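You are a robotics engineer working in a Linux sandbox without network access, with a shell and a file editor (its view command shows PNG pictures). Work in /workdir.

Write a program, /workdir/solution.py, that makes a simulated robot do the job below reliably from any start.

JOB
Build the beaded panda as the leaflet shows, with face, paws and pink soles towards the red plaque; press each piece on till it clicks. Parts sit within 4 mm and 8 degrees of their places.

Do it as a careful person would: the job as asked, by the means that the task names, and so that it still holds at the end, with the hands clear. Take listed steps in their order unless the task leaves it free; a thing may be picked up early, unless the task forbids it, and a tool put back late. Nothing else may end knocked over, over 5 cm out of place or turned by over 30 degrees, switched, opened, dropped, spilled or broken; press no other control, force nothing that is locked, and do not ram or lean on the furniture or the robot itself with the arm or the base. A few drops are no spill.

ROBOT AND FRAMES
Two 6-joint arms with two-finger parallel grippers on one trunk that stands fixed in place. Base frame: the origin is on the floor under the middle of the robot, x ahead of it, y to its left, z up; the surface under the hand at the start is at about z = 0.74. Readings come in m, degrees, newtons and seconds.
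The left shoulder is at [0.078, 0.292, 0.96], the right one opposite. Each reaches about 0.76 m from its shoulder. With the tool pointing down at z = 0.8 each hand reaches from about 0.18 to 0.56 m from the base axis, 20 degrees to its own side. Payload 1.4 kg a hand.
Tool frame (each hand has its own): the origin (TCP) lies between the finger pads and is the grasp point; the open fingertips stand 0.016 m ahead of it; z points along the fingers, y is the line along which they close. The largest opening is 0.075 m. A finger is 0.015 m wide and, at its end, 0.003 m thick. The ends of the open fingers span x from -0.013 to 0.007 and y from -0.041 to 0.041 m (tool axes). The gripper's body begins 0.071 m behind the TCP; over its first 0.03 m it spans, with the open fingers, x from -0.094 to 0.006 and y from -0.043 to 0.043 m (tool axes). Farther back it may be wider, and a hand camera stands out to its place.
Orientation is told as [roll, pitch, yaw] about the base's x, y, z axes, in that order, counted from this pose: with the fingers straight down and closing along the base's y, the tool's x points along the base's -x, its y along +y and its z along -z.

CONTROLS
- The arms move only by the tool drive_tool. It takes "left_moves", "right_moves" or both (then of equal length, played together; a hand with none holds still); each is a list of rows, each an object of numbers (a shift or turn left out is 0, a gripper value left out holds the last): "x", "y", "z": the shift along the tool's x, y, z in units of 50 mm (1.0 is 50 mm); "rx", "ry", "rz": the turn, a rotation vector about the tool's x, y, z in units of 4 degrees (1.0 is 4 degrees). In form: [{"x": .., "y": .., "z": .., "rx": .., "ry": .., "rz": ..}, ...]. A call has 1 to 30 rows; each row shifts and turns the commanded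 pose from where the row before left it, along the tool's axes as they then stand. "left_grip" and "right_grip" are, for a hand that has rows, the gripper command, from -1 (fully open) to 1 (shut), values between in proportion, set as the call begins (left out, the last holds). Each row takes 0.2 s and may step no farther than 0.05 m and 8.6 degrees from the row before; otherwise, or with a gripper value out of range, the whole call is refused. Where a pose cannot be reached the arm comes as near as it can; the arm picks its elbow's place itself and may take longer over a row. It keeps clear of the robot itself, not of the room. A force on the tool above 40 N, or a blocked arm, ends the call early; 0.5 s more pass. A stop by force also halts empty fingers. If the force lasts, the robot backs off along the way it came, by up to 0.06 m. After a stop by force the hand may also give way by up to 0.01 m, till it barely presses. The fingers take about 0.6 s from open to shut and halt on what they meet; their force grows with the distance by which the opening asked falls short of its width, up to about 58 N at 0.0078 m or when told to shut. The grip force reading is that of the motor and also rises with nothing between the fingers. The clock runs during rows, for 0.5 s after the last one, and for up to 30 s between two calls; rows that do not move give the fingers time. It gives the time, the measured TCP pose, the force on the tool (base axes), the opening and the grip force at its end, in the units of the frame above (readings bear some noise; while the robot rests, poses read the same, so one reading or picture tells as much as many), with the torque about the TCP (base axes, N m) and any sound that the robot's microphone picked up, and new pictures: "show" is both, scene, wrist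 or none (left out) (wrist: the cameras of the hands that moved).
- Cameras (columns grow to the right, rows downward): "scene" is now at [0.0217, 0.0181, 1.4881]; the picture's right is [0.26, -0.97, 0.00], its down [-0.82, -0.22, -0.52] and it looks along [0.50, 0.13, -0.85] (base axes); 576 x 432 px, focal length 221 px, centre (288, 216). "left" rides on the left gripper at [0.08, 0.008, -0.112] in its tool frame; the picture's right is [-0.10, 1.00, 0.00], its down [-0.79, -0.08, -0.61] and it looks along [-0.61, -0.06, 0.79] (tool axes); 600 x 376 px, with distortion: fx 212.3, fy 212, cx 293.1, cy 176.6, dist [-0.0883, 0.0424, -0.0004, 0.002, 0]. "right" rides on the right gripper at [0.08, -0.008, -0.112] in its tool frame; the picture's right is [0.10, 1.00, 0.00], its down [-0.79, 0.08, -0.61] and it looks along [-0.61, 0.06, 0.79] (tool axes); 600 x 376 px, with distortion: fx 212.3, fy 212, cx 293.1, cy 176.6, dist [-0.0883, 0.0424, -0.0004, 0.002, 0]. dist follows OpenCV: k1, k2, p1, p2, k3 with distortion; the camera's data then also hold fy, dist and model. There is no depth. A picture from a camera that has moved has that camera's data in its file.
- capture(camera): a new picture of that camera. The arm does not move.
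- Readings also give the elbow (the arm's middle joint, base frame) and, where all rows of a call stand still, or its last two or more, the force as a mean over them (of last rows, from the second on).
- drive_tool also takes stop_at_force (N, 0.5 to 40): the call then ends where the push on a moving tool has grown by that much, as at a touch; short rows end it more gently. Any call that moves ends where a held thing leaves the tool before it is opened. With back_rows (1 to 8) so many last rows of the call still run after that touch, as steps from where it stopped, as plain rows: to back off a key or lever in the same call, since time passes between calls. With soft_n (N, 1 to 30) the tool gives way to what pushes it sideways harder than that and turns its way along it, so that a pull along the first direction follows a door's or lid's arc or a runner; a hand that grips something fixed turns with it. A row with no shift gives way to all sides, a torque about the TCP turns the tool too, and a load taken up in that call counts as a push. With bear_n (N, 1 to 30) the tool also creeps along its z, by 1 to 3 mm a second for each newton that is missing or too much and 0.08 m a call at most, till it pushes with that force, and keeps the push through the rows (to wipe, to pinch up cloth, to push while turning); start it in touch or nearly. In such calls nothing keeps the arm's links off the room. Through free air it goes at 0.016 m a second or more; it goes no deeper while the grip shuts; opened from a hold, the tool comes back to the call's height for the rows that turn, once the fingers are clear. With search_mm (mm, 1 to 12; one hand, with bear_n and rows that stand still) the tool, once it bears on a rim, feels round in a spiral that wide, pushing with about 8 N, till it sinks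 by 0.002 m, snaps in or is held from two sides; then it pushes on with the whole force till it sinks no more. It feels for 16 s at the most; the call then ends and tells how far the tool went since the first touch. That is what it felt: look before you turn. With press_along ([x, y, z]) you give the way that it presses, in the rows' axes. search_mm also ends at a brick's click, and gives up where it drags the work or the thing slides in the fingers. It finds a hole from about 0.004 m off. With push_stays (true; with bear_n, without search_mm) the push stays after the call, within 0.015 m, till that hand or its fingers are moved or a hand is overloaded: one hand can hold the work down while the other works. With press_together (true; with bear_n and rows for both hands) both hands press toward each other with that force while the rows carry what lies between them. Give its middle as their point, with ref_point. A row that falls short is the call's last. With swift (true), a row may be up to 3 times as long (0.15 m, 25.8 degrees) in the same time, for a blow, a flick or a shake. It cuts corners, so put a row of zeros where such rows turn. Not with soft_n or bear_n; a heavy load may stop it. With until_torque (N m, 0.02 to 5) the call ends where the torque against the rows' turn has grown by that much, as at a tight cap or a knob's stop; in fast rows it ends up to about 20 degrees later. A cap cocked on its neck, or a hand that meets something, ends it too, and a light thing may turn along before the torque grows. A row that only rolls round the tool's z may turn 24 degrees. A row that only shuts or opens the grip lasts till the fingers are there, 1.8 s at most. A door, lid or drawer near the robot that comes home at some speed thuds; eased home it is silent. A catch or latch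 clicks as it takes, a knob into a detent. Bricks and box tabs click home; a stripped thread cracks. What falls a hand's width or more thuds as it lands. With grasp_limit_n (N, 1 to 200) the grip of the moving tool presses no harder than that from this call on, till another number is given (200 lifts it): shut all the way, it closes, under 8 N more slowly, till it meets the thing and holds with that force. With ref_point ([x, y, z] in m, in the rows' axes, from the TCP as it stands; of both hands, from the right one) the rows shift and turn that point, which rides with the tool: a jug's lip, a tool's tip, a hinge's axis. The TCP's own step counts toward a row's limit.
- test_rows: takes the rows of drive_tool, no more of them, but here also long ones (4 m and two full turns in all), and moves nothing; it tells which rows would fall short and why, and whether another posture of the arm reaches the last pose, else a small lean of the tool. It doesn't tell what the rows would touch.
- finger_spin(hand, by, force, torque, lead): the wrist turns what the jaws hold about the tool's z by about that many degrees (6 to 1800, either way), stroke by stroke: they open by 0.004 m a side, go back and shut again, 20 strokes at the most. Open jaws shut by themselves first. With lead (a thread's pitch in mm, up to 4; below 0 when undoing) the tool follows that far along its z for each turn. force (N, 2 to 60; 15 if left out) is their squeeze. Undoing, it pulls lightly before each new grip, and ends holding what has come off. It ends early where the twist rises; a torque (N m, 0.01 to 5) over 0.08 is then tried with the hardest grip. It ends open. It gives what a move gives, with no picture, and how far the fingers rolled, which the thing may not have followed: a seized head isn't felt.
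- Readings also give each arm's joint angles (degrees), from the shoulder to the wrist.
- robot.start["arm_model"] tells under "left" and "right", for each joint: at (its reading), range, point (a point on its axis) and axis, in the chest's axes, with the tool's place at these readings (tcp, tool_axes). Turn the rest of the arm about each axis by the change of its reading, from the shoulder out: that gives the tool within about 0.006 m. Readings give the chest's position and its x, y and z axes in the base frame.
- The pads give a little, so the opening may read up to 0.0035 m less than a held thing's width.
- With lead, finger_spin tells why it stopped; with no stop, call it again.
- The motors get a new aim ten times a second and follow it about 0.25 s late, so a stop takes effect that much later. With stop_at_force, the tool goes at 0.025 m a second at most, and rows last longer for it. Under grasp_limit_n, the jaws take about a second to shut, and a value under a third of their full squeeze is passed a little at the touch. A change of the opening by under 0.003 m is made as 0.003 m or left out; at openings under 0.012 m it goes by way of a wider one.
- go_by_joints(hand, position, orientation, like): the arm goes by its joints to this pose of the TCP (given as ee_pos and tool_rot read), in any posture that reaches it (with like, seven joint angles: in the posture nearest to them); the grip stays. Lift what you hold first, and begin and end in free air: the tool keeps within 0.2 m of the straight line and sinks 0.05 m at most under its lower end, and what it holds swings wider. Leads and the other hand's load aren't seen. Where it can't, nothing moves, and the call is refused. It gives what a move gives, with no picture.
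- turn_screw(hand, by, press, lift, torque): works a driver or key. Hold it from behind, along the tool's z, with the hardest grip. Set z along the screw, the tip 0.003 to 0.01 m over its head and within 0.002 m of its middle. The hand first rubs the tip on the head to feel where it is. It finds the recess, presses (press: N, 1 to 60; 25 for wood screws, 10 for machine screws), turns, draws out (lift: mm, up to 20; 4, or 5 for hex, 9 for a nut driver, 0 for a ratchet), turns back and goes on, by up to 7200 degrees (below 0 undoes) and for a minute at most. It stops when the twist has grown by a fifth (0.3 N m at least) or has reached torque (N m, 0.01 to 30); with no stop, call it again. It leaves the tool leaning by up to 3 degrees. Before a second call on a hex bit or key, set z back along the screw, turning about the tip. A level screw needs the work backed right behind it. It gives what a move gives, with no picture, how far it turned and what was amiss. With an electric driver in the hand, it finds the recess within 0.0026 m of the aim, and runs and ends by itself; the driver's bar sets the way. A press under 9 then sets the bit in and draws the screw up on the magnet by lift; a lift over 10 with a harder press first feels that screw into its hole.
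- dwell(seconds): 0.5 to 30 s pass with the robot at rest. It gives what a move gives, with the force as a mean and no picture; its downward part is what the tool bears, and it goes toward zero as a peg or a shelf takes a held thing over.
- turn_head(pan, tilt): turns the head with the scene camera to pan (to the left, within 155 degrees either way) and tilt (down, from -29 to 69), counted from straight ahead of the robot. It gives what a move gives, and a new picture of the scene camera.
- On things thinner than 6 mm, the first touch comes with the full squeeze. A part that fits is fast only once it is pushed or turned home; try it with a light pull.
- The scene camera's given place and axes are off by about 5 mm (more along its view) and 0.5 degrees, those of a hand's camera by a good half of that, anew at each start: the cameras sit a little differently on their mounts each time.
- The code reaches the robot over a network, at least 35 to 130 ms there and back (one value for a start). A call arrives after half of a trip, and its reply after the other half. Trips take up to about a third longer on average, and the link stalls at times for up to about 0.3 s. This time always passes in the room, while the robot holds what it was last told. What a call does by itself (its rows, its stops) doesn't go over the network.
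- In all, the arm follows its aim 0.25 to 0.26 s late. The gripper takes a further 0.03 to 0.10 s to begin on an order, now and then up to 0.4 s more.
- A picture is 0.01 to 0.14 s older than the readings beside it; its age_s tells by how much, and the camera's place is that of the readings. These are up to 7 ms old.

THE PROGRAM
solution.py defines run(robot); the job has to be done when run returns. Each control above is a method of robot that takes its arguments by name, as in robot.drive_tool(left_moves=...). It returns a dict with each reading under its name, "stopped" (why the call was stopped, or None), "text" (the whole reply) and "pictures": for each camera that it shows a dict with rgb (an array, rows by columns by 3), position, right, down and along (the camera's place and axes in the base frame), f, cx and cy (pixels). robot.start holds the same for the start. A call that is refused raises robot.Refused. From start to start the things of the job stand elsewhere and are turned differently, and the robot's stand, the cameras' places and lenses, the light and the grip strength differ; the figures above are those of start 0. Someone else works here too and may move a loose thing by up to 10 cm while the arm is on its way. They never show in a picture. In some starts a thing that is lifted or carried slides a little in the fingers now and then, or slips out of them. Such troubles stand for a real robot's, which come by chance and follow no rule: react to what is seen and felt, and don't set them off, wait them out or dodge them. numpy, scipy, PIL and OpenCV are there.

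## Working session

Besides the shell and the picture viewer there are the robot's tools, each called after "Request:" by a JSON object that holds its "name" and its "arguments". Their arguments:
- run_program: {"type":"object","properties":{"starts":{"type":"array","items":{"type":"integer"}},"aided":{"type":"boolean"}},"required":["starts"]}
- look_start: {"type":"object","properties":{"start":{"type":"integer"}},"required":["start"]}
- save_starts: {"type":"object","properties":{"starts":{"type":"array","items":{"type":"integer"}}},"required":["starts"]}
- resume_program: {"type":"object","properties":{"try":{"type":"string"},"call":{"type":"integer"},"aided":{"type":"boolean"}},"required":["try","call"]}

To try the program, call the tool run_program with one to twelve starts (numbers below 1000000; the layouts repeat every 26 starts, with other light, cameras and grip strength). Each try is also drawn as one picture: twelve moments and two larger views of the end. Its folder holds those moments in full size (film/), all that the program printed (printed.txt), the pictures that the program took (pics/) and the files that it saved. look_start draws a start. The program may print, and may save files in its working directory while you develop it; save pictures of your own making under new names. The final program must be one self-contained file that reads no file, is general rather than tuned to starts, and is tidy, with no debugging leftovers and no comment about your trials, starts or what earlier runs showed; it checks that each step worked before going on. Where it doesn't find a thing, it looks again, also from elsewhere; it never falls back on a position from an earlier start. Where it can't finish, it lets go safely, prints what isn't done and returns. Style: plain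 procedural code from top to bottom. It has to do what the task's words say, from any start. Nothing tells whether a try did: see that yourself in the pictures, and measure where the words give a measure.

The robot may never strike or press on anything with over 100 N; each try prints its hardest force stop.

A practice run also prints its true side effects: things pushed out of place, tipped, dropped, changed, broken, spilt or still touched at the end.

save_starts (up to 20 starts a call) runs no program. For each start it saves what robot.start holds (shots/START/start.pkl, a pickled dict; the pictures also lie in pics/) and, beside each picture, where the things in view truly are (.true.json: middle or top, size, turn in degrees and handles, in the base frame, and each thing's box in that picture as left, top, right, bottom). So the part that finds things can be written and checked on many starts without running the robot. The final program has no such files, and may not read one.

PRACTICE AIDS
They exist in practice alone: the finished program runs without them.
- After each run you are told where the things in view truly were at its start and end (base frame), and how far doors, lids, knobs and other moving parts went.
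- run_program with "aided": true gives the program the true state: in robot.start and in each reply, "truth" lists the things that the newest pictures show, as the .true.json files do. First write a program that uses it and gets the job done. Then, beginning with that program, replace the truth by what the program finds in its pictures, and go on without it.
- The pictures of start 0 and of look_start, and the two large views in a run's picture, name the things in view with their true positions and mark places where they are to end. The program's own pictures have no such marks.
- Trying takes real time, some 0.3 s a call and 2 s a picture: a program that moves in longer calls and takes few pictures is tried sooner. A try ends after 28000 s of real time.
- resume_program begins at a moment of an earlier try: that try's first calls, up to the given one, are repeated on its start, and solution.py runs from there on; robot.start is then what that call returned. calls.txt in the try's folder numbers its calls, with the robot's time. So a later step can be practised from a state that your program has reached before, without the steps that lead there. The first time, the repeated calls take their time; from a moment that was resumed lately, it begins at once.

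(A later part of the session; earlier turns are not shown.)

```bash
cd /workdir; ls; wc -l src/*.py dev/*.py; cat src/10_*.py src/20_*.py
```

```text
dev
pics
runs
shots
solution.py
src
start0
   107 src/10_geometry.py
   108 src/20_shapes.py
   296 src/30_vision.py
   122 src/40_estimate.py
   217 src/50_motion.py
   165 src/60_scene.py
   132 src/70_locate.py
   154 src/75_plan.py
   212 src/80_handle.py
   108 src/90_main.py
    67 dev/aid.py
    29 dev/data.py
    19 dev/draw.py
    81 dev/e3.py
     6 dev/ed.py
    94 dev/lib0.py
     6 dev/load.py
    14 dev/mont.py
    53 dev/pl0.py
    13 dev/presses.py
    31 dev/shots.py
    18 dev/vis0.py
    15 dev/world.py
  2067 total
from itertools import islice

import cv2
import numpy as np
from scipy import ndimage
from scipy.spatial import ConvexHull
from scipy.spatial.transform import Rotation

MM = 0.001
DEG = np.pi / 180
TABLE = 0.74
X, Y, Z = np.eye(3)
RANDOM = np.random.default_rng(0)


# ---------------------------------------------------------------- frames

def frame(shift=(0, 0, 0), turn=(0, 0, 0)):
    """4 x 4 frames from shifts and rotation vectors."""
    shift, turn = np.broadcast_arrays(np.asarray(shift, float), np.asarray(turn, float))
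    T = np.zeros(shift.shape[:-1] + (4, 4))
    T[..., :3, :3] = Rotation.from_rotvec(turn.reshape(-1, 3).copy()).as_matrix().reshape(shift.shape + (3,))
    T[..., :3, 3] = shift
    T[..., 3, 3] = 1
    return T


def nudge(step):
    return frame(step[:3], step[3:])


def between(A, B):
    """The shift and turn, in A's axes, that lead from frame A to frame B."""
    T = np.linalg.inv(A) @ B
    return np.r_[T[:3, 3], Rotation.from_matrix(T[:3, :3]).as_rotvec()]


def carry(T, points):
    return points @ np.swapaxes(T[..., :3, :3], -1, -2) + (T[..., None, :3, 3] if T.ndim > 2 else T[:3, 3])


def adjoint(T):
    R = T[:3, :3]
    return np.block([[R, np.cross(T[:3, 3], R.T).T], [np.zeros((3, 3)), R]])


def standing(x, y, yaw=0.0):
    """The frame of a thing that stands upright on the table."""
    x, y, yaw = np.broadcast_arrays(x, y, yaw)
    return frame(np.stack([x, y, np.full(x.shape, TABLE)], -1), yaw[..., None] * Z)


def yaw_of(T):
    return np.arctan2(T[..., 1, 0], T[..., 0, 0])


def upright(T):
    return standing(T[0, 3], T[1, 3], yaw_of(T))


def wrap(angle):
    return (angle + np.pi) % (2 * np.pi) - np.pi


def combos(*ranges):
    return np.stack(np.meshgrid(*ranges, indexing="ij"), -1).reshape(-1, len(ranges))


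def unit(v):
    return v / np.maximum(np.linalg.norm(v, axis=-1, keepdims=True), 1e-12)


# ---------------------------------------------------------------- the arms

HANDS = ("left", "right")
SHOULDER = {"left": np.array([0.06, 0.3, 0.96]), "right": np.array([0.06, -0.3, 0.96])}
LINKS = [((0, 0, 0), Z), ((0.02, 0, 0), Y), ((0, 0, 0.264), Y), ((0.245, 0, 0.06), Y), ((0, 0, -0.074), X), ((0, 0, 0), Z)]
FLANGE = frame((-0.044, 0, -0.1663), np.pi * Y)
LOWEST = np.array([-140, -88, -66, -178, -88, -118]) * DEG
HIGHEST = np.array([140, 118, 85, -2, 88, 118]) * DEG
STIFFNESS = np.array([80, 80, 80, 10, 10, 10.0])


def forward(hand, joints):
    """The tool's frames at these joint angles, and each joint's screw axis."""
    T, screws = frame(SHOULDER[hand]), []
    for (offset, axis), angle in zip(LINKS, np.moveaxis(joints, -1, 0)):
        T = T @ frame(offset, np.multiply.outer(angle, axis))
        way = T[..., :3, :3] @ axis
        screws.append(np.concatenate([np.cross(T[..., :3, 3], way), way], -1))
    return T @ FLANGE, np.stack(screws, -1)


def backward(hand, T):
    """Joint angles for tool frames; not a number where they are out of reach."""
    W = T @ np.linalg.inv(FLANGE)
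    x, y, z = np.moveaxis(W[..., :3, 3] - SHOULDER[hand], -1, 0)
    swing = np.arctan2(y, x)
    A = frame(turn=-swing[..., None] * Z) @ W
    pitch = np.arctan2(A[..., 0, 2], A[..., 2, 2])
    out, up = np.hypot(x, y) - 0.02 + 0.074 * np.sin(pitch), z + 0.074 * np.cos(pitch)
    upper, fore, span = 0.264, np.hypot(0.245, 0.06), np.hypot(out, up)
    with np.errstate(invalid="ignore"):
        lift = np.arctan2(out, up) - np.arccos((upper ** 2 + span ** 2 - fore ** 2) / (2 * upper * span))
        elbow = np.arcsin((upper ** 2 + fore ** 2 - span ** 2) / (2 * upper * fore)) + np.arctan2(0.06, 0.245)
    return np.stack([swing, lift, elbow, pitch - lift - elbow, np.arcsin(np.clip(-A[..., 1, 2], -1, 1)),
                     np.arctan2(A[..., 1, 0], A[..., 1, 1])], -1)


# ---------------------------------------------------------------- shapes
# A shape is a list of convex pieces, each (corner points, colour). Sizes are written in mm.
# A part's frame lies in the mouth of its hole, z up, with its front towards -y.

def ball(centre, radii, colour, floor=0, ceiling=1000, turn=(0, 0, 0), count=260):
    k = np.arange(count) + 0.5
    z = 1 - 2 * k / count
    rim = np.sqrt(1 - z * z)
    points = carry(frame(centre, np.array(turn) * DEG), np.c_[rim * np.cos(2.4 * k), rim * np.sin(2.4 * k), z] * radii)
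    points[:, 2] = points[:, 2].clip(floor, ceiling)
    return points * MM, colour


def drum(x, y, radius, bottom, top, colour):
    angle, z = combos(np.arange(24) * 15 * DEG, [bottom, top]).T
    return np.c_[x + radius * np.cos(angle), y + radius * np.sin(angle), z] * MM, colour


def block(length, width, height, colour, edge=2):
    corners = combos([edge - length / 2, length / 2 - edge], [edge - width / 2, width / 2 - edge], [edge, height - edge])
    return np.vstack([ball(corner, edge, colour, count=60)[0] for corner in corners]), colour


def moved(T, shape):
    return [(carry(T, points), colour) for points, colour in shape]


def patch(centre, radii, azimuth, elevation, size):
    """Points of a round patch on an ellipsoid, and their normals; the angles are counted from the front."""
    ways = unit(ball((0, 0, 0), 1, "", -1, count=1500)[0])
    ways = ways[ways @ carry(frame(turn=azimuth * DEG * Z) @ frame(turn=-elevation * DEG * X), -Y) > np.cos(size * DEG)]
    return (centre + ways * radii) * MM, unit(ways / radii)


def seat(x, radius, bottom, top, colour):
    return [drum(x, 0, radius, bottom, top, colour), drum(x, 0, 2.3, top, top + 8, colour)]


PLINTH = [block(140, 120, 22, "wood"), drum(50, -13, 9.5, 22, 34, "brass")]
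HOLDER = [block(50, 50, 30, "wood", 1)]
LEAF = [ball((0, -19, 4.5), (4.7, 10.3, 2.6), "green", turn=(-8, 0, 0), count=120)]
SHAPES = {
    "plinth": PLINTH,
    "body": [ball((0, 0, 24.5), (27.4, 27.4, 27.5), "white", 0, 50)] + seat(0, 12, 48, 50, "white"),
    "foot": [ball((0, 0, 9.4), (11.3, 14.2, 12.4), "soled")],
    "tail": [ball((0, 0, 9), (9.55, 9.55, 9.2), "white")],
    "yoke": [ball((0, 0, 7.5), (24.9, 20.6, 11.3), "black", 0, 19)] + seat(0, 11, 17, 19, "black")
            + [ball((side * 19.1, -20.5, 9.3), (8.7, 17.3, 10.8), "black", turn=(-8, 0, 0)) for side in (1, -1)],
    "head": [ball((0, 0, 20.7), (26.9, 23.7, 21.8), "white"), ball((0, -22.5, 14.5), (6, 4.5, 4), "white", count=60)]
            + seat(17, 7.6, 26, 42, "white") + seat(-17, 7.6, 26, 42, "white"),
    "ear": [ball((0, 0, 7.1), (10.7, 10.7, 10.6), "black")],
    "stalk": [drum(0, 0, 5.3, 0, 116, "green"), drum(0, 0, 2.3, 116, 124, "green")],
    "sprig": [ball((0, 0, 11.4), (8.1, 8.1, 14.7), "green")]
             + [piece for angle in (-30, 90, 210) for piece in moved(frame(turn=angle * DEG * Z), LEAF)],
}
# Patches of another colour tell where a part's front is.
SPOTS = {"foot": ("pink", [patch((0, 0, 9.4), (10.8, 13.7, 11.9), -2, 14, 44)]), "ear": ("pink", []),
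         "head": ("dark", [patch((0, 0, 20.7), (26.4, 23.2, 21.3), side * 27.5, 17, 15) for side in (1, -1)]), "body": ("dark", [])}
PLAIN = ("pink", [])


def finger(side, opening, sections):
    """A finger as convex pieces between cross-sections (z, back, front, thickness), in the tool's frame."""
    rings = [np.array([(x, side * (opening / MM / 2 + y), z) for x in (back, front) for y in (0, thick)]) * MM
             for z, back, front, thick in sections]
    return [(np.vstack(pair), "black") for pair in zip(rings, rings[1:])]


FINGER_LOOK = [(14.2, -5.1, 7.2, 2.3), (-12.7, -25.5, 7.6, 6.9), (-45, -44.7, 9.4, 18.1)]
FINGER_ROOT = [(-41, -44, 10, 19), (-70, -70, 10, 24)]
PALM = [(combos([-90, 11], [-50, 50], [-56, -170]) * MM, "black")]


def fingers(opening, sections=FINGER_LOOK):
    return finger(1, opening, sections) + finger(-1, opening, sections)


def gripper(opening):
    return fingers(opening) + fingers(opening, FINGER_ROOT) + PALM


def cloud(shape, spacing):
    """Points about this far apart all over a shape's surface."""
    found = [np.zeros((0, 3))]
    for piece, _ in shape:
        hull = ConvexHull(piece)
        faces = piece[hull.simplices]
        area = np.linalg.norm(np.cross(faces[:, 1] - faces[:, 0], faces[:, 2] - faces[:, 0]), axis=1)
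        chosen = faces[RANDOM.choice(len(faces), int(4 * hull.area / spacing ** 2), p=area / area.sum())]
        found += [piece, np.einsum("nk,nka->na", RANDOM.dirichlet([0.5] * 3, len(chosen)), chosen)]
    points = np.vstack(found)
    return points[np.unique(np.round(points / spacing).astype(int) @ [1, 1000, 1000000], return_index=True)[1]]


FINGER_SOLID = [(16, -6, 7.5, 2.5), (-12, -26, 8, 7), (-50, -60, 9, 21), (-71, -90, 9, 23)]
FINGER_POINTS = np.vstack([cloud(finger(1, 0, FINGER_SOLID[:2]), 4 * MM), cloud(finger(1, 0, FINGER_SOLID[1:]), 12 * MM)])
HAND_POINTS = cloud([(combos([-94, 8], [-46, 46], [-71, -101]) * MM, "black"),
                     drum(-44, 0, 36, -140, -101, "black"),
                     ball((-44, 0, -180), (58, 58, 62), "black", -1000, count=30),
                     (combos([0, 70], [-14, 14], [-115, -140]) * MM, "black"),
                     (combos([62, 108], [-26, 26], [-98, -142]) * MM, "black")], 16 * MM)


def hand_points(opening):
    one = FINGER_POINTS + opening / 2 * Y
    return np.vstack([one, one * [1, -1, 1], HAND_POINTS])
```

```bash
cd /workdir; cat src/30_*.py src/40_*.py
```

```text
# ---------------------------------------------------------------- pictures

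def camera_of(picture):
    axes = Rotation.from_matrix(np.array([picture["right"], picture["down"], picture["along"]]).T)
    return frame(picture["position"], axes.as_rotvec())


def pixels(picture, points):
    """Where points, given in the camera's axes, lie in the picture."""
    depth = np.maximum(points[..., 2], 1e-4)
    x, y = points[..., 0] / depth, points[..., 1] / depth
    k1, k2, p1, p2, k3 = picture.get("dist", np.zeros(5))
    r = x * x + y * y
    scale = 1 + r * (k1 + r * (k2 + r * k3))
    return np.stack([picture["cx"] + picture["f"] * (x * scale + 2 * p1 * x * y + p2 * (r + 2 * x * x)),
                     picture["cy"] + picture.get("fy", picture["f"]) * (y * scale + p1 * (r + 2 * y * y) + 2 * p2 * x * y)], -1)


def pixel_motion(picture, T, points):
    """How the pixels of points that ride on a frame change with its shift and turn."""
    return np.stack([pixels(picture, carry(T @ nudge(step), points)) - pixels(picture, carry(T, points)) for step in np.eye(6) * 1e-6], -1) * 1e6


def in_frame(picture, uv, border):
    return np.all((uv > border) & (uv < np.array(picture["rgb"].shape[1::-1]) - 1 - border), -1)


def colours_at(picture, uv):
    uv = uv.clip(-1e4, 1e4).astype(np.float32)
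    return cv2.remap(picture["rgb"], uv[..., 0], uv[..., 1], cv2.INTER_CUBIC, borderMode=cv2.BORDER_REPLICATE).astype(float)


def tints(rgb):
    """Red against green, green against blue, and brightness, as logarithms."""
    r, g, b = np.moveaxis(np.log(rgb + 8.0), -1, 0)
    return r - g, g - b, g


def table_tint(rgb):
    rgb = rgb.reshape(-1, 3)
    red, yellow, light = tints(rgb)
    table = (red > -0.05) & (red < 0.4) & (yellow > 0.4) & (yellow < 0.95) & (light > 4)
    plain = table & (rgb[:, 0] < 245)
    if plain.sum() < 50:
        return (0.19, np.median(yellow[table]), np.median(light[table])) if table.any() else (0.19, 0.62, 5.0)
    slant = np.percentile((red - 0.2 * yellow)[plain], 25)
    plain &= np.abs(red - 0.2 * yellow - slant) < 0.04
    table &= plain | (rgb[:, 0] >= 245)
    middle = np.median(yellow[table])
    return np.median((red - 0.2 * yellow)[plain]) + 0.2 * middle, middle, np.median(light[table])


def against_table(picture, rgb):
    """Tints relative to the table: its hue at any saturation has no red, and a neutral grey no yellow."""
    red, yellow, light = tints(rgb.clip(0))
    table_red, table_yellow, table_light = picture["table"]
    return red - table_red - 0.2 * (yellow - table_yellow), 1 + (yellow - table_yellow) / 0.56, light - table_light


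def ramp(value, low, high):
    return np.clip((value - low) / (high - low), 0, 1)


def likeness(picture, rgb, colour):
    """From 0 to 1: how much these pixels look like that material."""
    if colour == "soled":
        return np.maximum(likeness(picture, rgb, "black"), likeness(picture, rgb, "pink"))
    red, yellow, light = against_table(picture, rgb)
    if colour == "black":
        return ramp(light + 0.8 * yellow.clip(0, 1), -0.35, -0.85) * ramp(red, -0.25, -0.15)
    if colour == "white":
        return ramp(yellow, 0.6, 0.3) * ramp(light, -1.1, -0.7) * ramp(red, 0.16, 0.08)
    if colour == "green":
        return ramp(red, -0.08, -0.3) * ramp(yellow, 0.3, 0.6)
    if colour == "pink":
        return ramp(red, 0.12, 0.3) * ramp(yellow, 0.4, 0.2)
    if colour == "wood":
        return ramp(red, 0.015, 0.085) * ramp(yellow, 0.1, 0.3) * ramp(light, -1.6, -1.2)
    if colour == "brass":
        return ramp(yellow, 0.95, 1.45) * ramp(red, -0.2, -0.1)
    return ramp(np.abs(red), 0.075, 0.035) * ramp(yellow, 0.4, 0.6) * ramp(light, -1.3, -0.9)


def silhouette(points):
    """The rim points of a convex piece given in the camera's axes, in order, and the rim's outward normals."""
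    ahead = np.flatnonzero(points[:, 2] > 8 * MM)
    if len(ahead) < 3:
        return None
    flat = points[ahead, :2] / points[ahead, 2:]
    order = cv2.convexHull(flat.astype(np.float32), returnPoints=False)[:, 0]
    side = np.roll(flat[order], -1, 0) - flat[order]
    return points[ahead[order]], flat[order], unit(np.c_[side[:, 1], -side[:, 0]]), np.linalg.norm(side, axis=1)


def gap_to(shape, points):
    """How far, as an angle, the lines of sight to these points pass from a shape; all in the camera's axes."""
    flat = points[:, :2] / np.maximum(points[:, 2:], 1e-4)
    gap = np.full(len(points), np.inf)
    for piece, _ in shape:
        rim = silhouette(piece)
        if rim:
            gap = np.minimum(gap, (flat @ rim[2].T - np.sum(rim[1] * rim[2], 1)).max(1))
    return gap


def outline(picture, shape, others):
    """Points along the free outline of a shape in the camera's axes, with their outward ways and colours."""
    found = [(np.zeros((0, 3)), np.zeros((0, 3)), np.zeros(0, str))]
    for index, (piece, colour) in enumerate(shape):
        rim = silhouette(piece)
        if not rim:
            continue
        corners, _, normals, lengths = rim
        ends = np.cumsum(lengths)
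        along = np.arange(0.5 * 3, ends[-1] * picture["f"], 3 if colour != "wood" else 6)[:600] / picture["f"]
        k = np.searchsorted(ends, along)
        share = ((ends[k] - along) / lengths[k])[:, None]
        points = corners[k] * share + np.roll(corners, -1, 0)[k] * (1 - share)
        rest = shape[:index] + shape[index + 1:]
        free = gap_to([p for p in rest if p[1] != "wood"], points) * picture["f"] > (4 if colour == "wood" else 0.3)
        free &= gap_to([p for p in others if p[1] != "wood" or colour == "wood"], points) * picture["f"] > 4
        free &= in_frame(picture, pixels(picture, points), 6) & (np.hypot(*points.T[:2]) < 1.5 * points[:, 2])
        found.append((points[free], np.c_[normals[k], np.zeros(len(k))][free], np.full(free.sum(), colour)))
    return [np.concatenate(column) for column in zip(*found)]


def find_edges(picture, points, outward, colours, reach):
    """Searches across an outline for the edges of its materials. Gives the pixels, the normals and which are clear."""
    uv = pixels(picture, points)
    tangent = unit(pixels(picture, points + np.cross(outward, Z) * 1e-5) - uv)
    normal = tangent[:, ::-1] * [1, -1]
    normal *= np.sign(np.sum((pixels(picture, points + outward * 1e-5) - uv) * normal, 1))[:, None]
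    steps = np.arange(-2 * round(reach) - 10, 2 * round(reach) + 11) / 2
    rgb = np.mean([colours_at(picture, (uv + k * tangent)[:, None] + normal[:, None] * steps[:, None]) for k in (-1.2, 0, 1.2)], 0)
    like = np.zeros(rgb.shape[:2])
    for colour in set(colours):
        like[colours == colour] = likeness(picture, rgb[colours == colour], colour)
    stair = np.r_[np.ones(8), 0, -np.ones(8)] / 8
    drop = ndimage.correlate1d(like, stair, axis=1)
    if reach <= 7:
        # In the hand's shadow a material loses its look; close to the outline any marked change of tint will do.
        red, yellow, light = (ndimage.correlate1d(tint, stair, axis=1) for tint in against_table(picture, rgb))
        change = np.linalg.norm([2 * red, np.minimum(yellow, 0), 0.4 * np.minimum(light, 0)], axis=0)
        drop = np.maximum(drop, np.tanh(1.5 * change) * (colours != "wood")[:, None])
    row = np.arange(len(uv))[:, None]
    at = 10 + np.argmax((drop - 0.15 * np.abs(steps) / (reach + 2))[:, 10:-10], 1)[:, None]
    contrast = rgb[row, at + np.arange(3, 7)].mean(1) - rgb[row, at - np.arange(3, 7)].mean(1)
    slope = ndimage.gaussian_filter1d(np.einsum("nsc,nc->ns", rgb, contrast), 1.6, axis=1, order=1)
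    peak = at - 3 + np.argmax(slope[row, at + np.arange(-3, 4)], 1)[:, None]
    before, top, after = slope[row, peak + np.arange(-1, 2)].T
    offset = steps[peak[:, 0]] + 0.5 * np.clip(0.5 * (before - after) / np.minimum(before - 2 * top + after, -1e-9), -1, 1)
    return uv + normal * offset[:, None], normal, drop[row, at][:, 0] > 0.4


def colour_map(picture, colour):
    """The likeness of every pixel; "dark" stands for small patches that are darker than what is round them."""
    if colour not in picture["maps"]:
        rgb = picture["rgb"].astype(np.float32)
        if colour == "dark":
            light = cv2.GaussianBlur(tints(rgb)[2], (0, 0), 1.3)
            like = ramp(cv2.morphologyEx(light, cv2.MORPH_BLACKHAT, disc(12)), 0.5, 1.0)
        else:
            like = likeness(picture, rgb, colour)
        picture["maps"][colour] = np.where(picture["hidden"], 0.3, like).astype(np.float32)
    return picture["maps"][colour]


def disc(radius):
    return (np.hypot(*np.mgrid[-radius:radius + 1, -radius:radius + 1]) < radius + 0.5).astype(np.uint8)


def stencil(size, outlines):
    """A mask that is filled within the convex hull of each set of pixels."""
    mask = np.zeros(size, np.uint8)
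    for uv in outlines:
        if len(uv) > 2:
            cv2.fillConvexPoly(mask, cv2.convexHull((uv.clip(-3000, 3000) * 8).astype(np.int32)), 1, cv2.LINE_4, 3)
    return mask


def covered(picture, shape):
    """The pixels that a shape, given in the camera's axes, covers."""
    height, width = picture["rgb"].shape[:2]
    lens = np.array([[picture["f"], 0, picture["cx"]], [0, picture.get("fy", picture["f"]), picture["cy"]], [0, 0, 1]])
    uv = combos(np.arange(0, height, 2) + 0.5, np.arange(0, width, 2) + 0.5)[:, None, ::-1]
    rays = cv2.undistortPoints(uv.copy(), lens, np.array(picture.get("dist", np.zeros(5))))[:, 0]
    gap = gap_to(shape, np.c_[rays, np.ones(len(rays))]).reshape(-1, (width + 1) // 2)
    return cv2.resize(gap.clip(-1, 1), (width, height)) * picture["f"] < 1.5


def facing(T, points, normals):
    """A patch's points in the camera's axes, and how squarely each faces the camera."""
    seen = carry(T, points)
    return seen, -np.sum(unit(seen) * (normals @ T[:3, :3].T), 1)


def spot_misses(picture, spots, T, others, reach):
    """For each patch in plain view: its middle in the part's frame, and by how many pixels it is seen off that."""
    found = []
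    for points, normals in spots[1]:
        seen, square = facing(T, points, normals)
        uv = pixels(picture, seen[square > 0])
        if square.mean() < 0.25 or np.mean(gap_to(others, seen) < 0) > 0.05 or not in_frame(picture, uv, 5).all():
            continue
        expected = stencil(picture["hidden"].shape, [uv])
        weight = colour_map(picture, spots[0]) * cv2.dilate(expected, disc(int(min(reach, 4))))
        if 0.35 < weight.sum() / expected.sum() < 1.6:
            miss = np.subtract(ndimage.center_of_mass(weight), ndimage.center_of_mass(expected))[::-1]
            found.append((np.average(points, 0, square.clip(0)), miss))
    return found


def match_view(picture, shape, spots, pose, places):
    """From 0 to 1: how well a picture shows a shape with this frame, if it is shifted by each of these places."""
    M = np.linalg.inv(picture["camera"]) @ pose
    centre = carry(pose, np.vstack([piece for piece, _ in shape]).mean(0))
    ahead = carry(np.linalg.inv(picture["camera"]), centre + np.vstack([np.zeros(3), places]))
    if ahead[0, 2] < 0.4 * np.linalg.norm(ahead[0]):
        return np.zeros(len(places))
    shifts = pixels(picture, ahead[1:]) - pixels(picture, ahead[0])
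    outlines = [(pixels(picture, piece), colour) for piece, colour in moved(M, shape)]
    every = np.vstack([uv for uv, _ in outlines]).clip(-100, np.add(picture["hidden"].shape[::-1], 100))
    corner = np.floor(every.min(0)) - 14
    size = (np.ceil(every.max(0)) + 15 - corner).astype(int)[::-1]
    kernels, whole, colours = [], np.zeros(size, np.uint8), list(dict.fromkeys(colour for _, colour in shape))
    for colour in colours[::-1]:
        mask = stencil(size, [uv - corner for uv, kind in outlines if kind == colour])
        band = disc(int(np.clip(0.15 * np.sqrt(mask.sum()), 3, 12)))
        inner, rim, ring = mask > whole, (mask > cv2.erode(mask, band)) > whole, (cv2.dilate(mask, band) > mask) > whole
        share = np.sqrt(inner.sum())
        kernels.append([colour, share * (0.5 * inner / (inner.sum() + 1) + 0.5 * rim / (rim.sum() + 1) - ring / (ring.sum() + 1)), share])
        whole |= mask
    total, score = sum(share for _, _, share in kernels) + 1e-9, 0.0
    if spots is not PLAIN:
        marks = stencil(size, [pixels(picture, seen[square > 0.1]) - corner for seen, square in (facing(M, *spot) for spot in spots[1])])
        weight = (1.0 if spots[0] == "pink" else 2.0) / (whole.sum() + 1)
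        kernels.append([spots[0], total * weight * (2.0 * marks - (marks | cv2.erode(whole, disc(2)))), 0])
        score = -weight * marks.sum()
    slack = int(min(np.abs(shifts).max(), 120)) + 4
    scores = 0
    for colour, kernel, _ in kernels:
        window = cv2.warpAffine(colour_map(picture, colour), np.c_[np.eye(2), slack - corner], tuple(size[::-1] + 2 * slack), borderValue=0.3)
        scores += cv2.matchTemplate(window, kernel.astype(np.float32), cv2.TM_CCORR) / total
    return score + ndimage.map_coordinates(cv2.dilate(scores, disc(picture["slack"])), (shifts + slack).T[::-1], order=1)


def match(pictures, shape, spots, pose, reach, turns):
    """The upright frame, within this reach and at one of these turns from a guess, that best fits the pictures."""
    steps = np.linspace(-reach, reach, 41)
    places = combos(steps, steps, [0])
    scores = np.array([np.mean([match_view(picture, shape, spots, pose @ frame(turn=turn * Z), places) for picture in pictures], 0)
                       for turn in turns])
    best = np.argmax(scores.max(1))
    return scores.max(), frame(places[scores[best] > scores.max() - 0.01].mean(0)) @ pose @ frame(turn=turns[best] * Z)


def fit_view(picture, shape, guess, spread, others=(), spots=PLAIN):
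    """Fits a shape's frame in the camera's axes to its outline, from a guess with this covariance.

    Gives the frame, what the picture tells about a further step from it (rows @ step = values),
    the number of outline points in view and the share of them that lie on an edge.
    """
    T, trust, reach = guess, np.linalg.inv(spread), None
    view = {"frame": guess, "rows": np.zeros((6, 6)), "values": np.zeros(6), "points": 0, "match": 0.0}
    for last in [False] * 5 + [True]:
        points, outward, colours = outline(picture, moved(T, shape), others)
        if len(points) < 8:
            return view
        local = carry(np.linalg.inv(T), points)
        motion = pixel_motion(picture, T, local)
        if reach is None:
            reach = np.clip(2.5 * np.sqrt(np.einsum("nai,ij,naj->n", motion, spread, motion).mean()), 3, 40)
        edges, normal, clear = find_edges(picture, points, outward, colours, reach)
        rows = np.c_[np.einsum("na,nai->ni", normal, motion), np.ones(len(points))]
        misses = np.sum((edges - pixels(picture, points)) * normal, 1)
        # Edges in the shadow along the table are the least exact; neighbouring points err alike.
        base = clear * np.where((colours == "wood") & (local[:, 2] < 4 * MM), 0.04, 1) * np.where(colours == "wood", 0.5, 0.35)
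        for middle, miss in spot_misses(picture, spots, T, others, reach):
            rows = np.r_[rows, np.c_[pixel_motion(picture, T, middle), [0, 0]]]
            misses, base = np.r_[misses, miss], np.r_[base, 3, 3]
        prior = np.zeros((7, 7))
        prior[:6, :6], prior[6, 6] = trust, 1 / 0.4 ** 2
        step = np.zeros(7)
        for width in (reach / 2, reach / 4, reach / 5, reach / 5):
            weight = base / (1 + ((misses - rows @ step) / max(width, 1.0)) ** 2) ** 2
            known, pull = rows.T @ (rows * weight[:, None]), rows.T @ (misses * weight)
            step = np.linalg.solve(known + prior, pull - prior @ np.r_[between(guess, T), 0])
        if not last:
            T, reach = T @ nudge(step[:6]), max(reach / 2, 3)
    bloat = known[:6, 6] / (known[6, 6] + prior[6, 6])
    strength, ways = np.linalg.eigh(known[:6, :6] - np.outer(bloat, known[6, :6]))
    root = np.sqrt(np.maximum(strength, 1e-6))
    return {"frame": T, "rows": root[:, None] * ways.T, "values": ways.T @ (pull[:6] - bloat * pull[6]) / root,
            "points": len(points), "match": np.mean(clear & (np.abs(misses - rows @ step)[:len(points)] < 2))}


# ---------------------------------------------------------------- calibration and tracking
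# An arm's errors are 15 numbers: six joint offsets, a shift of its base, and the shift and turn of its camera.
# A track joins the views that one hand took of one thing, and estimates the thing's frame and these errors.

ARMS = {}
PLAY = np.array([0.1, 0.05, 0.05, 0.1, 0.1, 0.1]) * DEG


def spread_of(shift, rise, lean, yaw):
    return np.diag(np.square([shift * MM, shift * MM, rise * MM, lean * DEG, lean * DEG, yaw * DEG]))


def first_errors(hand):
    """What is known of an arm's errors beforehand: its base is set so that the tool is about right over the table."""
    T, screws = forward(hand, backward(hand, frame((0.35, 0.7 * SHOULDER[hand][1], 0.85), np.pi * Y)))
    mix = np.eye(15)
    mix[6:9, :6] = -(adjoint(frame(-T[:3, 3])) @ screws)[:3]
    size = np.r_[np.array([0.7, 0.7, 0.7, 4, 1, 1]) * DEG, np.array([8, 8, 5, 2, 2, 2.5]) * MM, [0.3 * DEG] * 3]
    return {"errors": np.zeros(15), "spread": mix @ np.diag(size ** 2) @ mix.T}


def sag(joints):
    """How far the shoulder and the wrist give under the arm's weight."""
    shoulder, wrist = 0.65 * (np.sin(joints[..., 1]) - 0.7), -0.7 * np.sin(joints[..., 1:4].sum(-1))
    return np.stack([shoulder, wrist], -1) @ np.eye(6)[[1, 3]] * DEG


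def true_tool(hand, joints):
    errors = ARMS[hand]["errors"]
    return frame(errors[6:9]) @ forward(hand, joints + errors[:6] + sag(joints))[0]


def joints_for(hand, T):
    """The joint readings at which the tool truly has these frames."""
    errors = ARMS[hand]["errors"]
    joints = backward(hand, frame(-errors[6:9]) @ T) - errors[:6]
    return joints - sag(joints - sag(joints))


def mount(hand):
    return ARMS[hand]["mount"] @ nudge(ARMS[hand]["errors"][9:])


def new_track(hand, shape, pose, spread, spots=PLAIN):
    arm = ARMS[hand]
    prior = np.zeros((21, 21))
    prior[:15, :15], prior[15:, 15:] = arm["spread"], spread
    return {"hand": hand, "shape": shape, "spots": spots, "views": [], "first": (arm["errors"], pose, np.linalg.inv(prior)),
            "errors": arm["errors"], "pose": pose, "spread": prior}


def expect(track, joints):
    """The tracked thing's frame in the camera's axes, how it changes with the unknowns, and its scatter."""
    errors = track["errors"]
    T, screws = forward(track["hand"], joints + errors[:6] + sag(joints))
    base = frame(errors[6:9])
    camera = base @ T @ ARMS[track["hand"]]["mount"] @ nudge(errors[9:])
    moves = np.c_[adjoint(base) @ screws, np.eye(6)[:, :3], adjoint(camera)]
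    change = np.c_[-adjoint(np.linalg.inv(track["pose"])) @ moves, np.eye(6)]
    scatter = (change[:, :6] * PLAY ** 2) @ change[:, :6].T + spread_of(0.15, 0.15, 0.03, 0.03)
    return np.linalg.inv(camera) @ track["pose"], change, scatter


def solve(track):
    """Fits the thing's frame and the arm's errors to all views; a view that disagrees with the rest counts less."""
    first_errors_, first_pose, trust = track["first"]
    for turn in range(5):
        known = trust.copy()
        pull = -trust @ np.r_[track["errors"] - first_errors_, between(first_pose, track["pose"])]
        for view in track["views"]:
            T, change, scatter = expect(track, view["joints"])
            whiten = np.linalg.inv(np.linalg.cholesky(np.eye(6) + view["rows"] @ scatter @ view["rows"].T))
            rows = whiten @ view["rows"] @ change
            misses = whiten @ (view["values"] - view["rows"] @ between(view["frame"], T))
            view["strain"] = misses @ misses
            weight = 1 / (1 + view["strain"] / 25) if turn > 1 else 1
            known += weight * rows.T @ rows
            pull += weight * rows.T @ misses
        step = np.linalg.solve(known, pull)
        track["errors"], track["pose"] = track["errors"] + step[:15], track["pose"] @ nudge(step[15:])
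    track["spread"] = np.linalg.inv(known)


def observe(track, picture, found=None):
    """Fits the tracked thing in a picture, from where the track expects it or from a frame where it was found."""
    T, change, scatter = expect(track, picture["joints"])
    spread = 2 * (change @ track["spread"] @ change.T + scatter)
    if found is not None:
        T, spread = np.linalg.inv(picture["camera"]) @ found, spread_of(2, 2, 0, 5) + np.diag(np.diag(spread) * [0, 0, 1, 1, 1, 0])
    hiding = moved(np.linalg.inv(mount(track["hand"])), gripper(picture["opening"]) + picture["load"])
    return dict(fit_view(picture, track["shape"], T, spread, hiding, track["spots"]), joints=picture["joints"])


def anchored(track, view):
    """The thing's frame for moves near the pose of this view, which cancels what the arm's model misses there."""
    T, _, scatter = expect(track, view["joints"])
    rows, misses = view["rows"], view["values"] - view["rows"] @ between(view["frame"], T)
    step = scatter @ rows.T @ np.linalg.solve(rows @ scatter @ rows.T + np.eye(6), misses)
    return true_tool(track["hand"], view["joints"]) @ mount(track["hand"]) @ T @ nudge(step)


def learn(track):
    ARMS[track["hand"]].update(errors=track["errors"], spread=track["spread"][:15, :15])


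def learn_mount(hand, pictures):
    """Finds from the fingers in these pictures how the camera sits on the hand."""
    arm = ARMS[hand]
    nominal, turn = np.linalg.inv(arm["mount"]), adjoint(arm["mount"])
    found = []
    for picture in pictures:
        roots = moved(nominal, fingers(picture["opening"], FINGER_ROOT) + PALM)
        view = fit_view(picture, fingers(picture["opening"]), nominal, turn @ arm["spread"][9:, 9:] @ turn.T, roots)
        if view["match"] > 0.6:
            found.append(between(arm["mount"], np.linalg.inv(view["frame"])))
    if found:
        at_tips = np.linalg.inv(turn)
        arm["errors"] = np.r_[arm["errors"][:9], np.median(found, 0)]
        arm["spread"][9:, 9:] = at_tips @ spread_of(0.4, 0.5, 0.3, 0.3) @ at_tips.T
    return bool(found)
```

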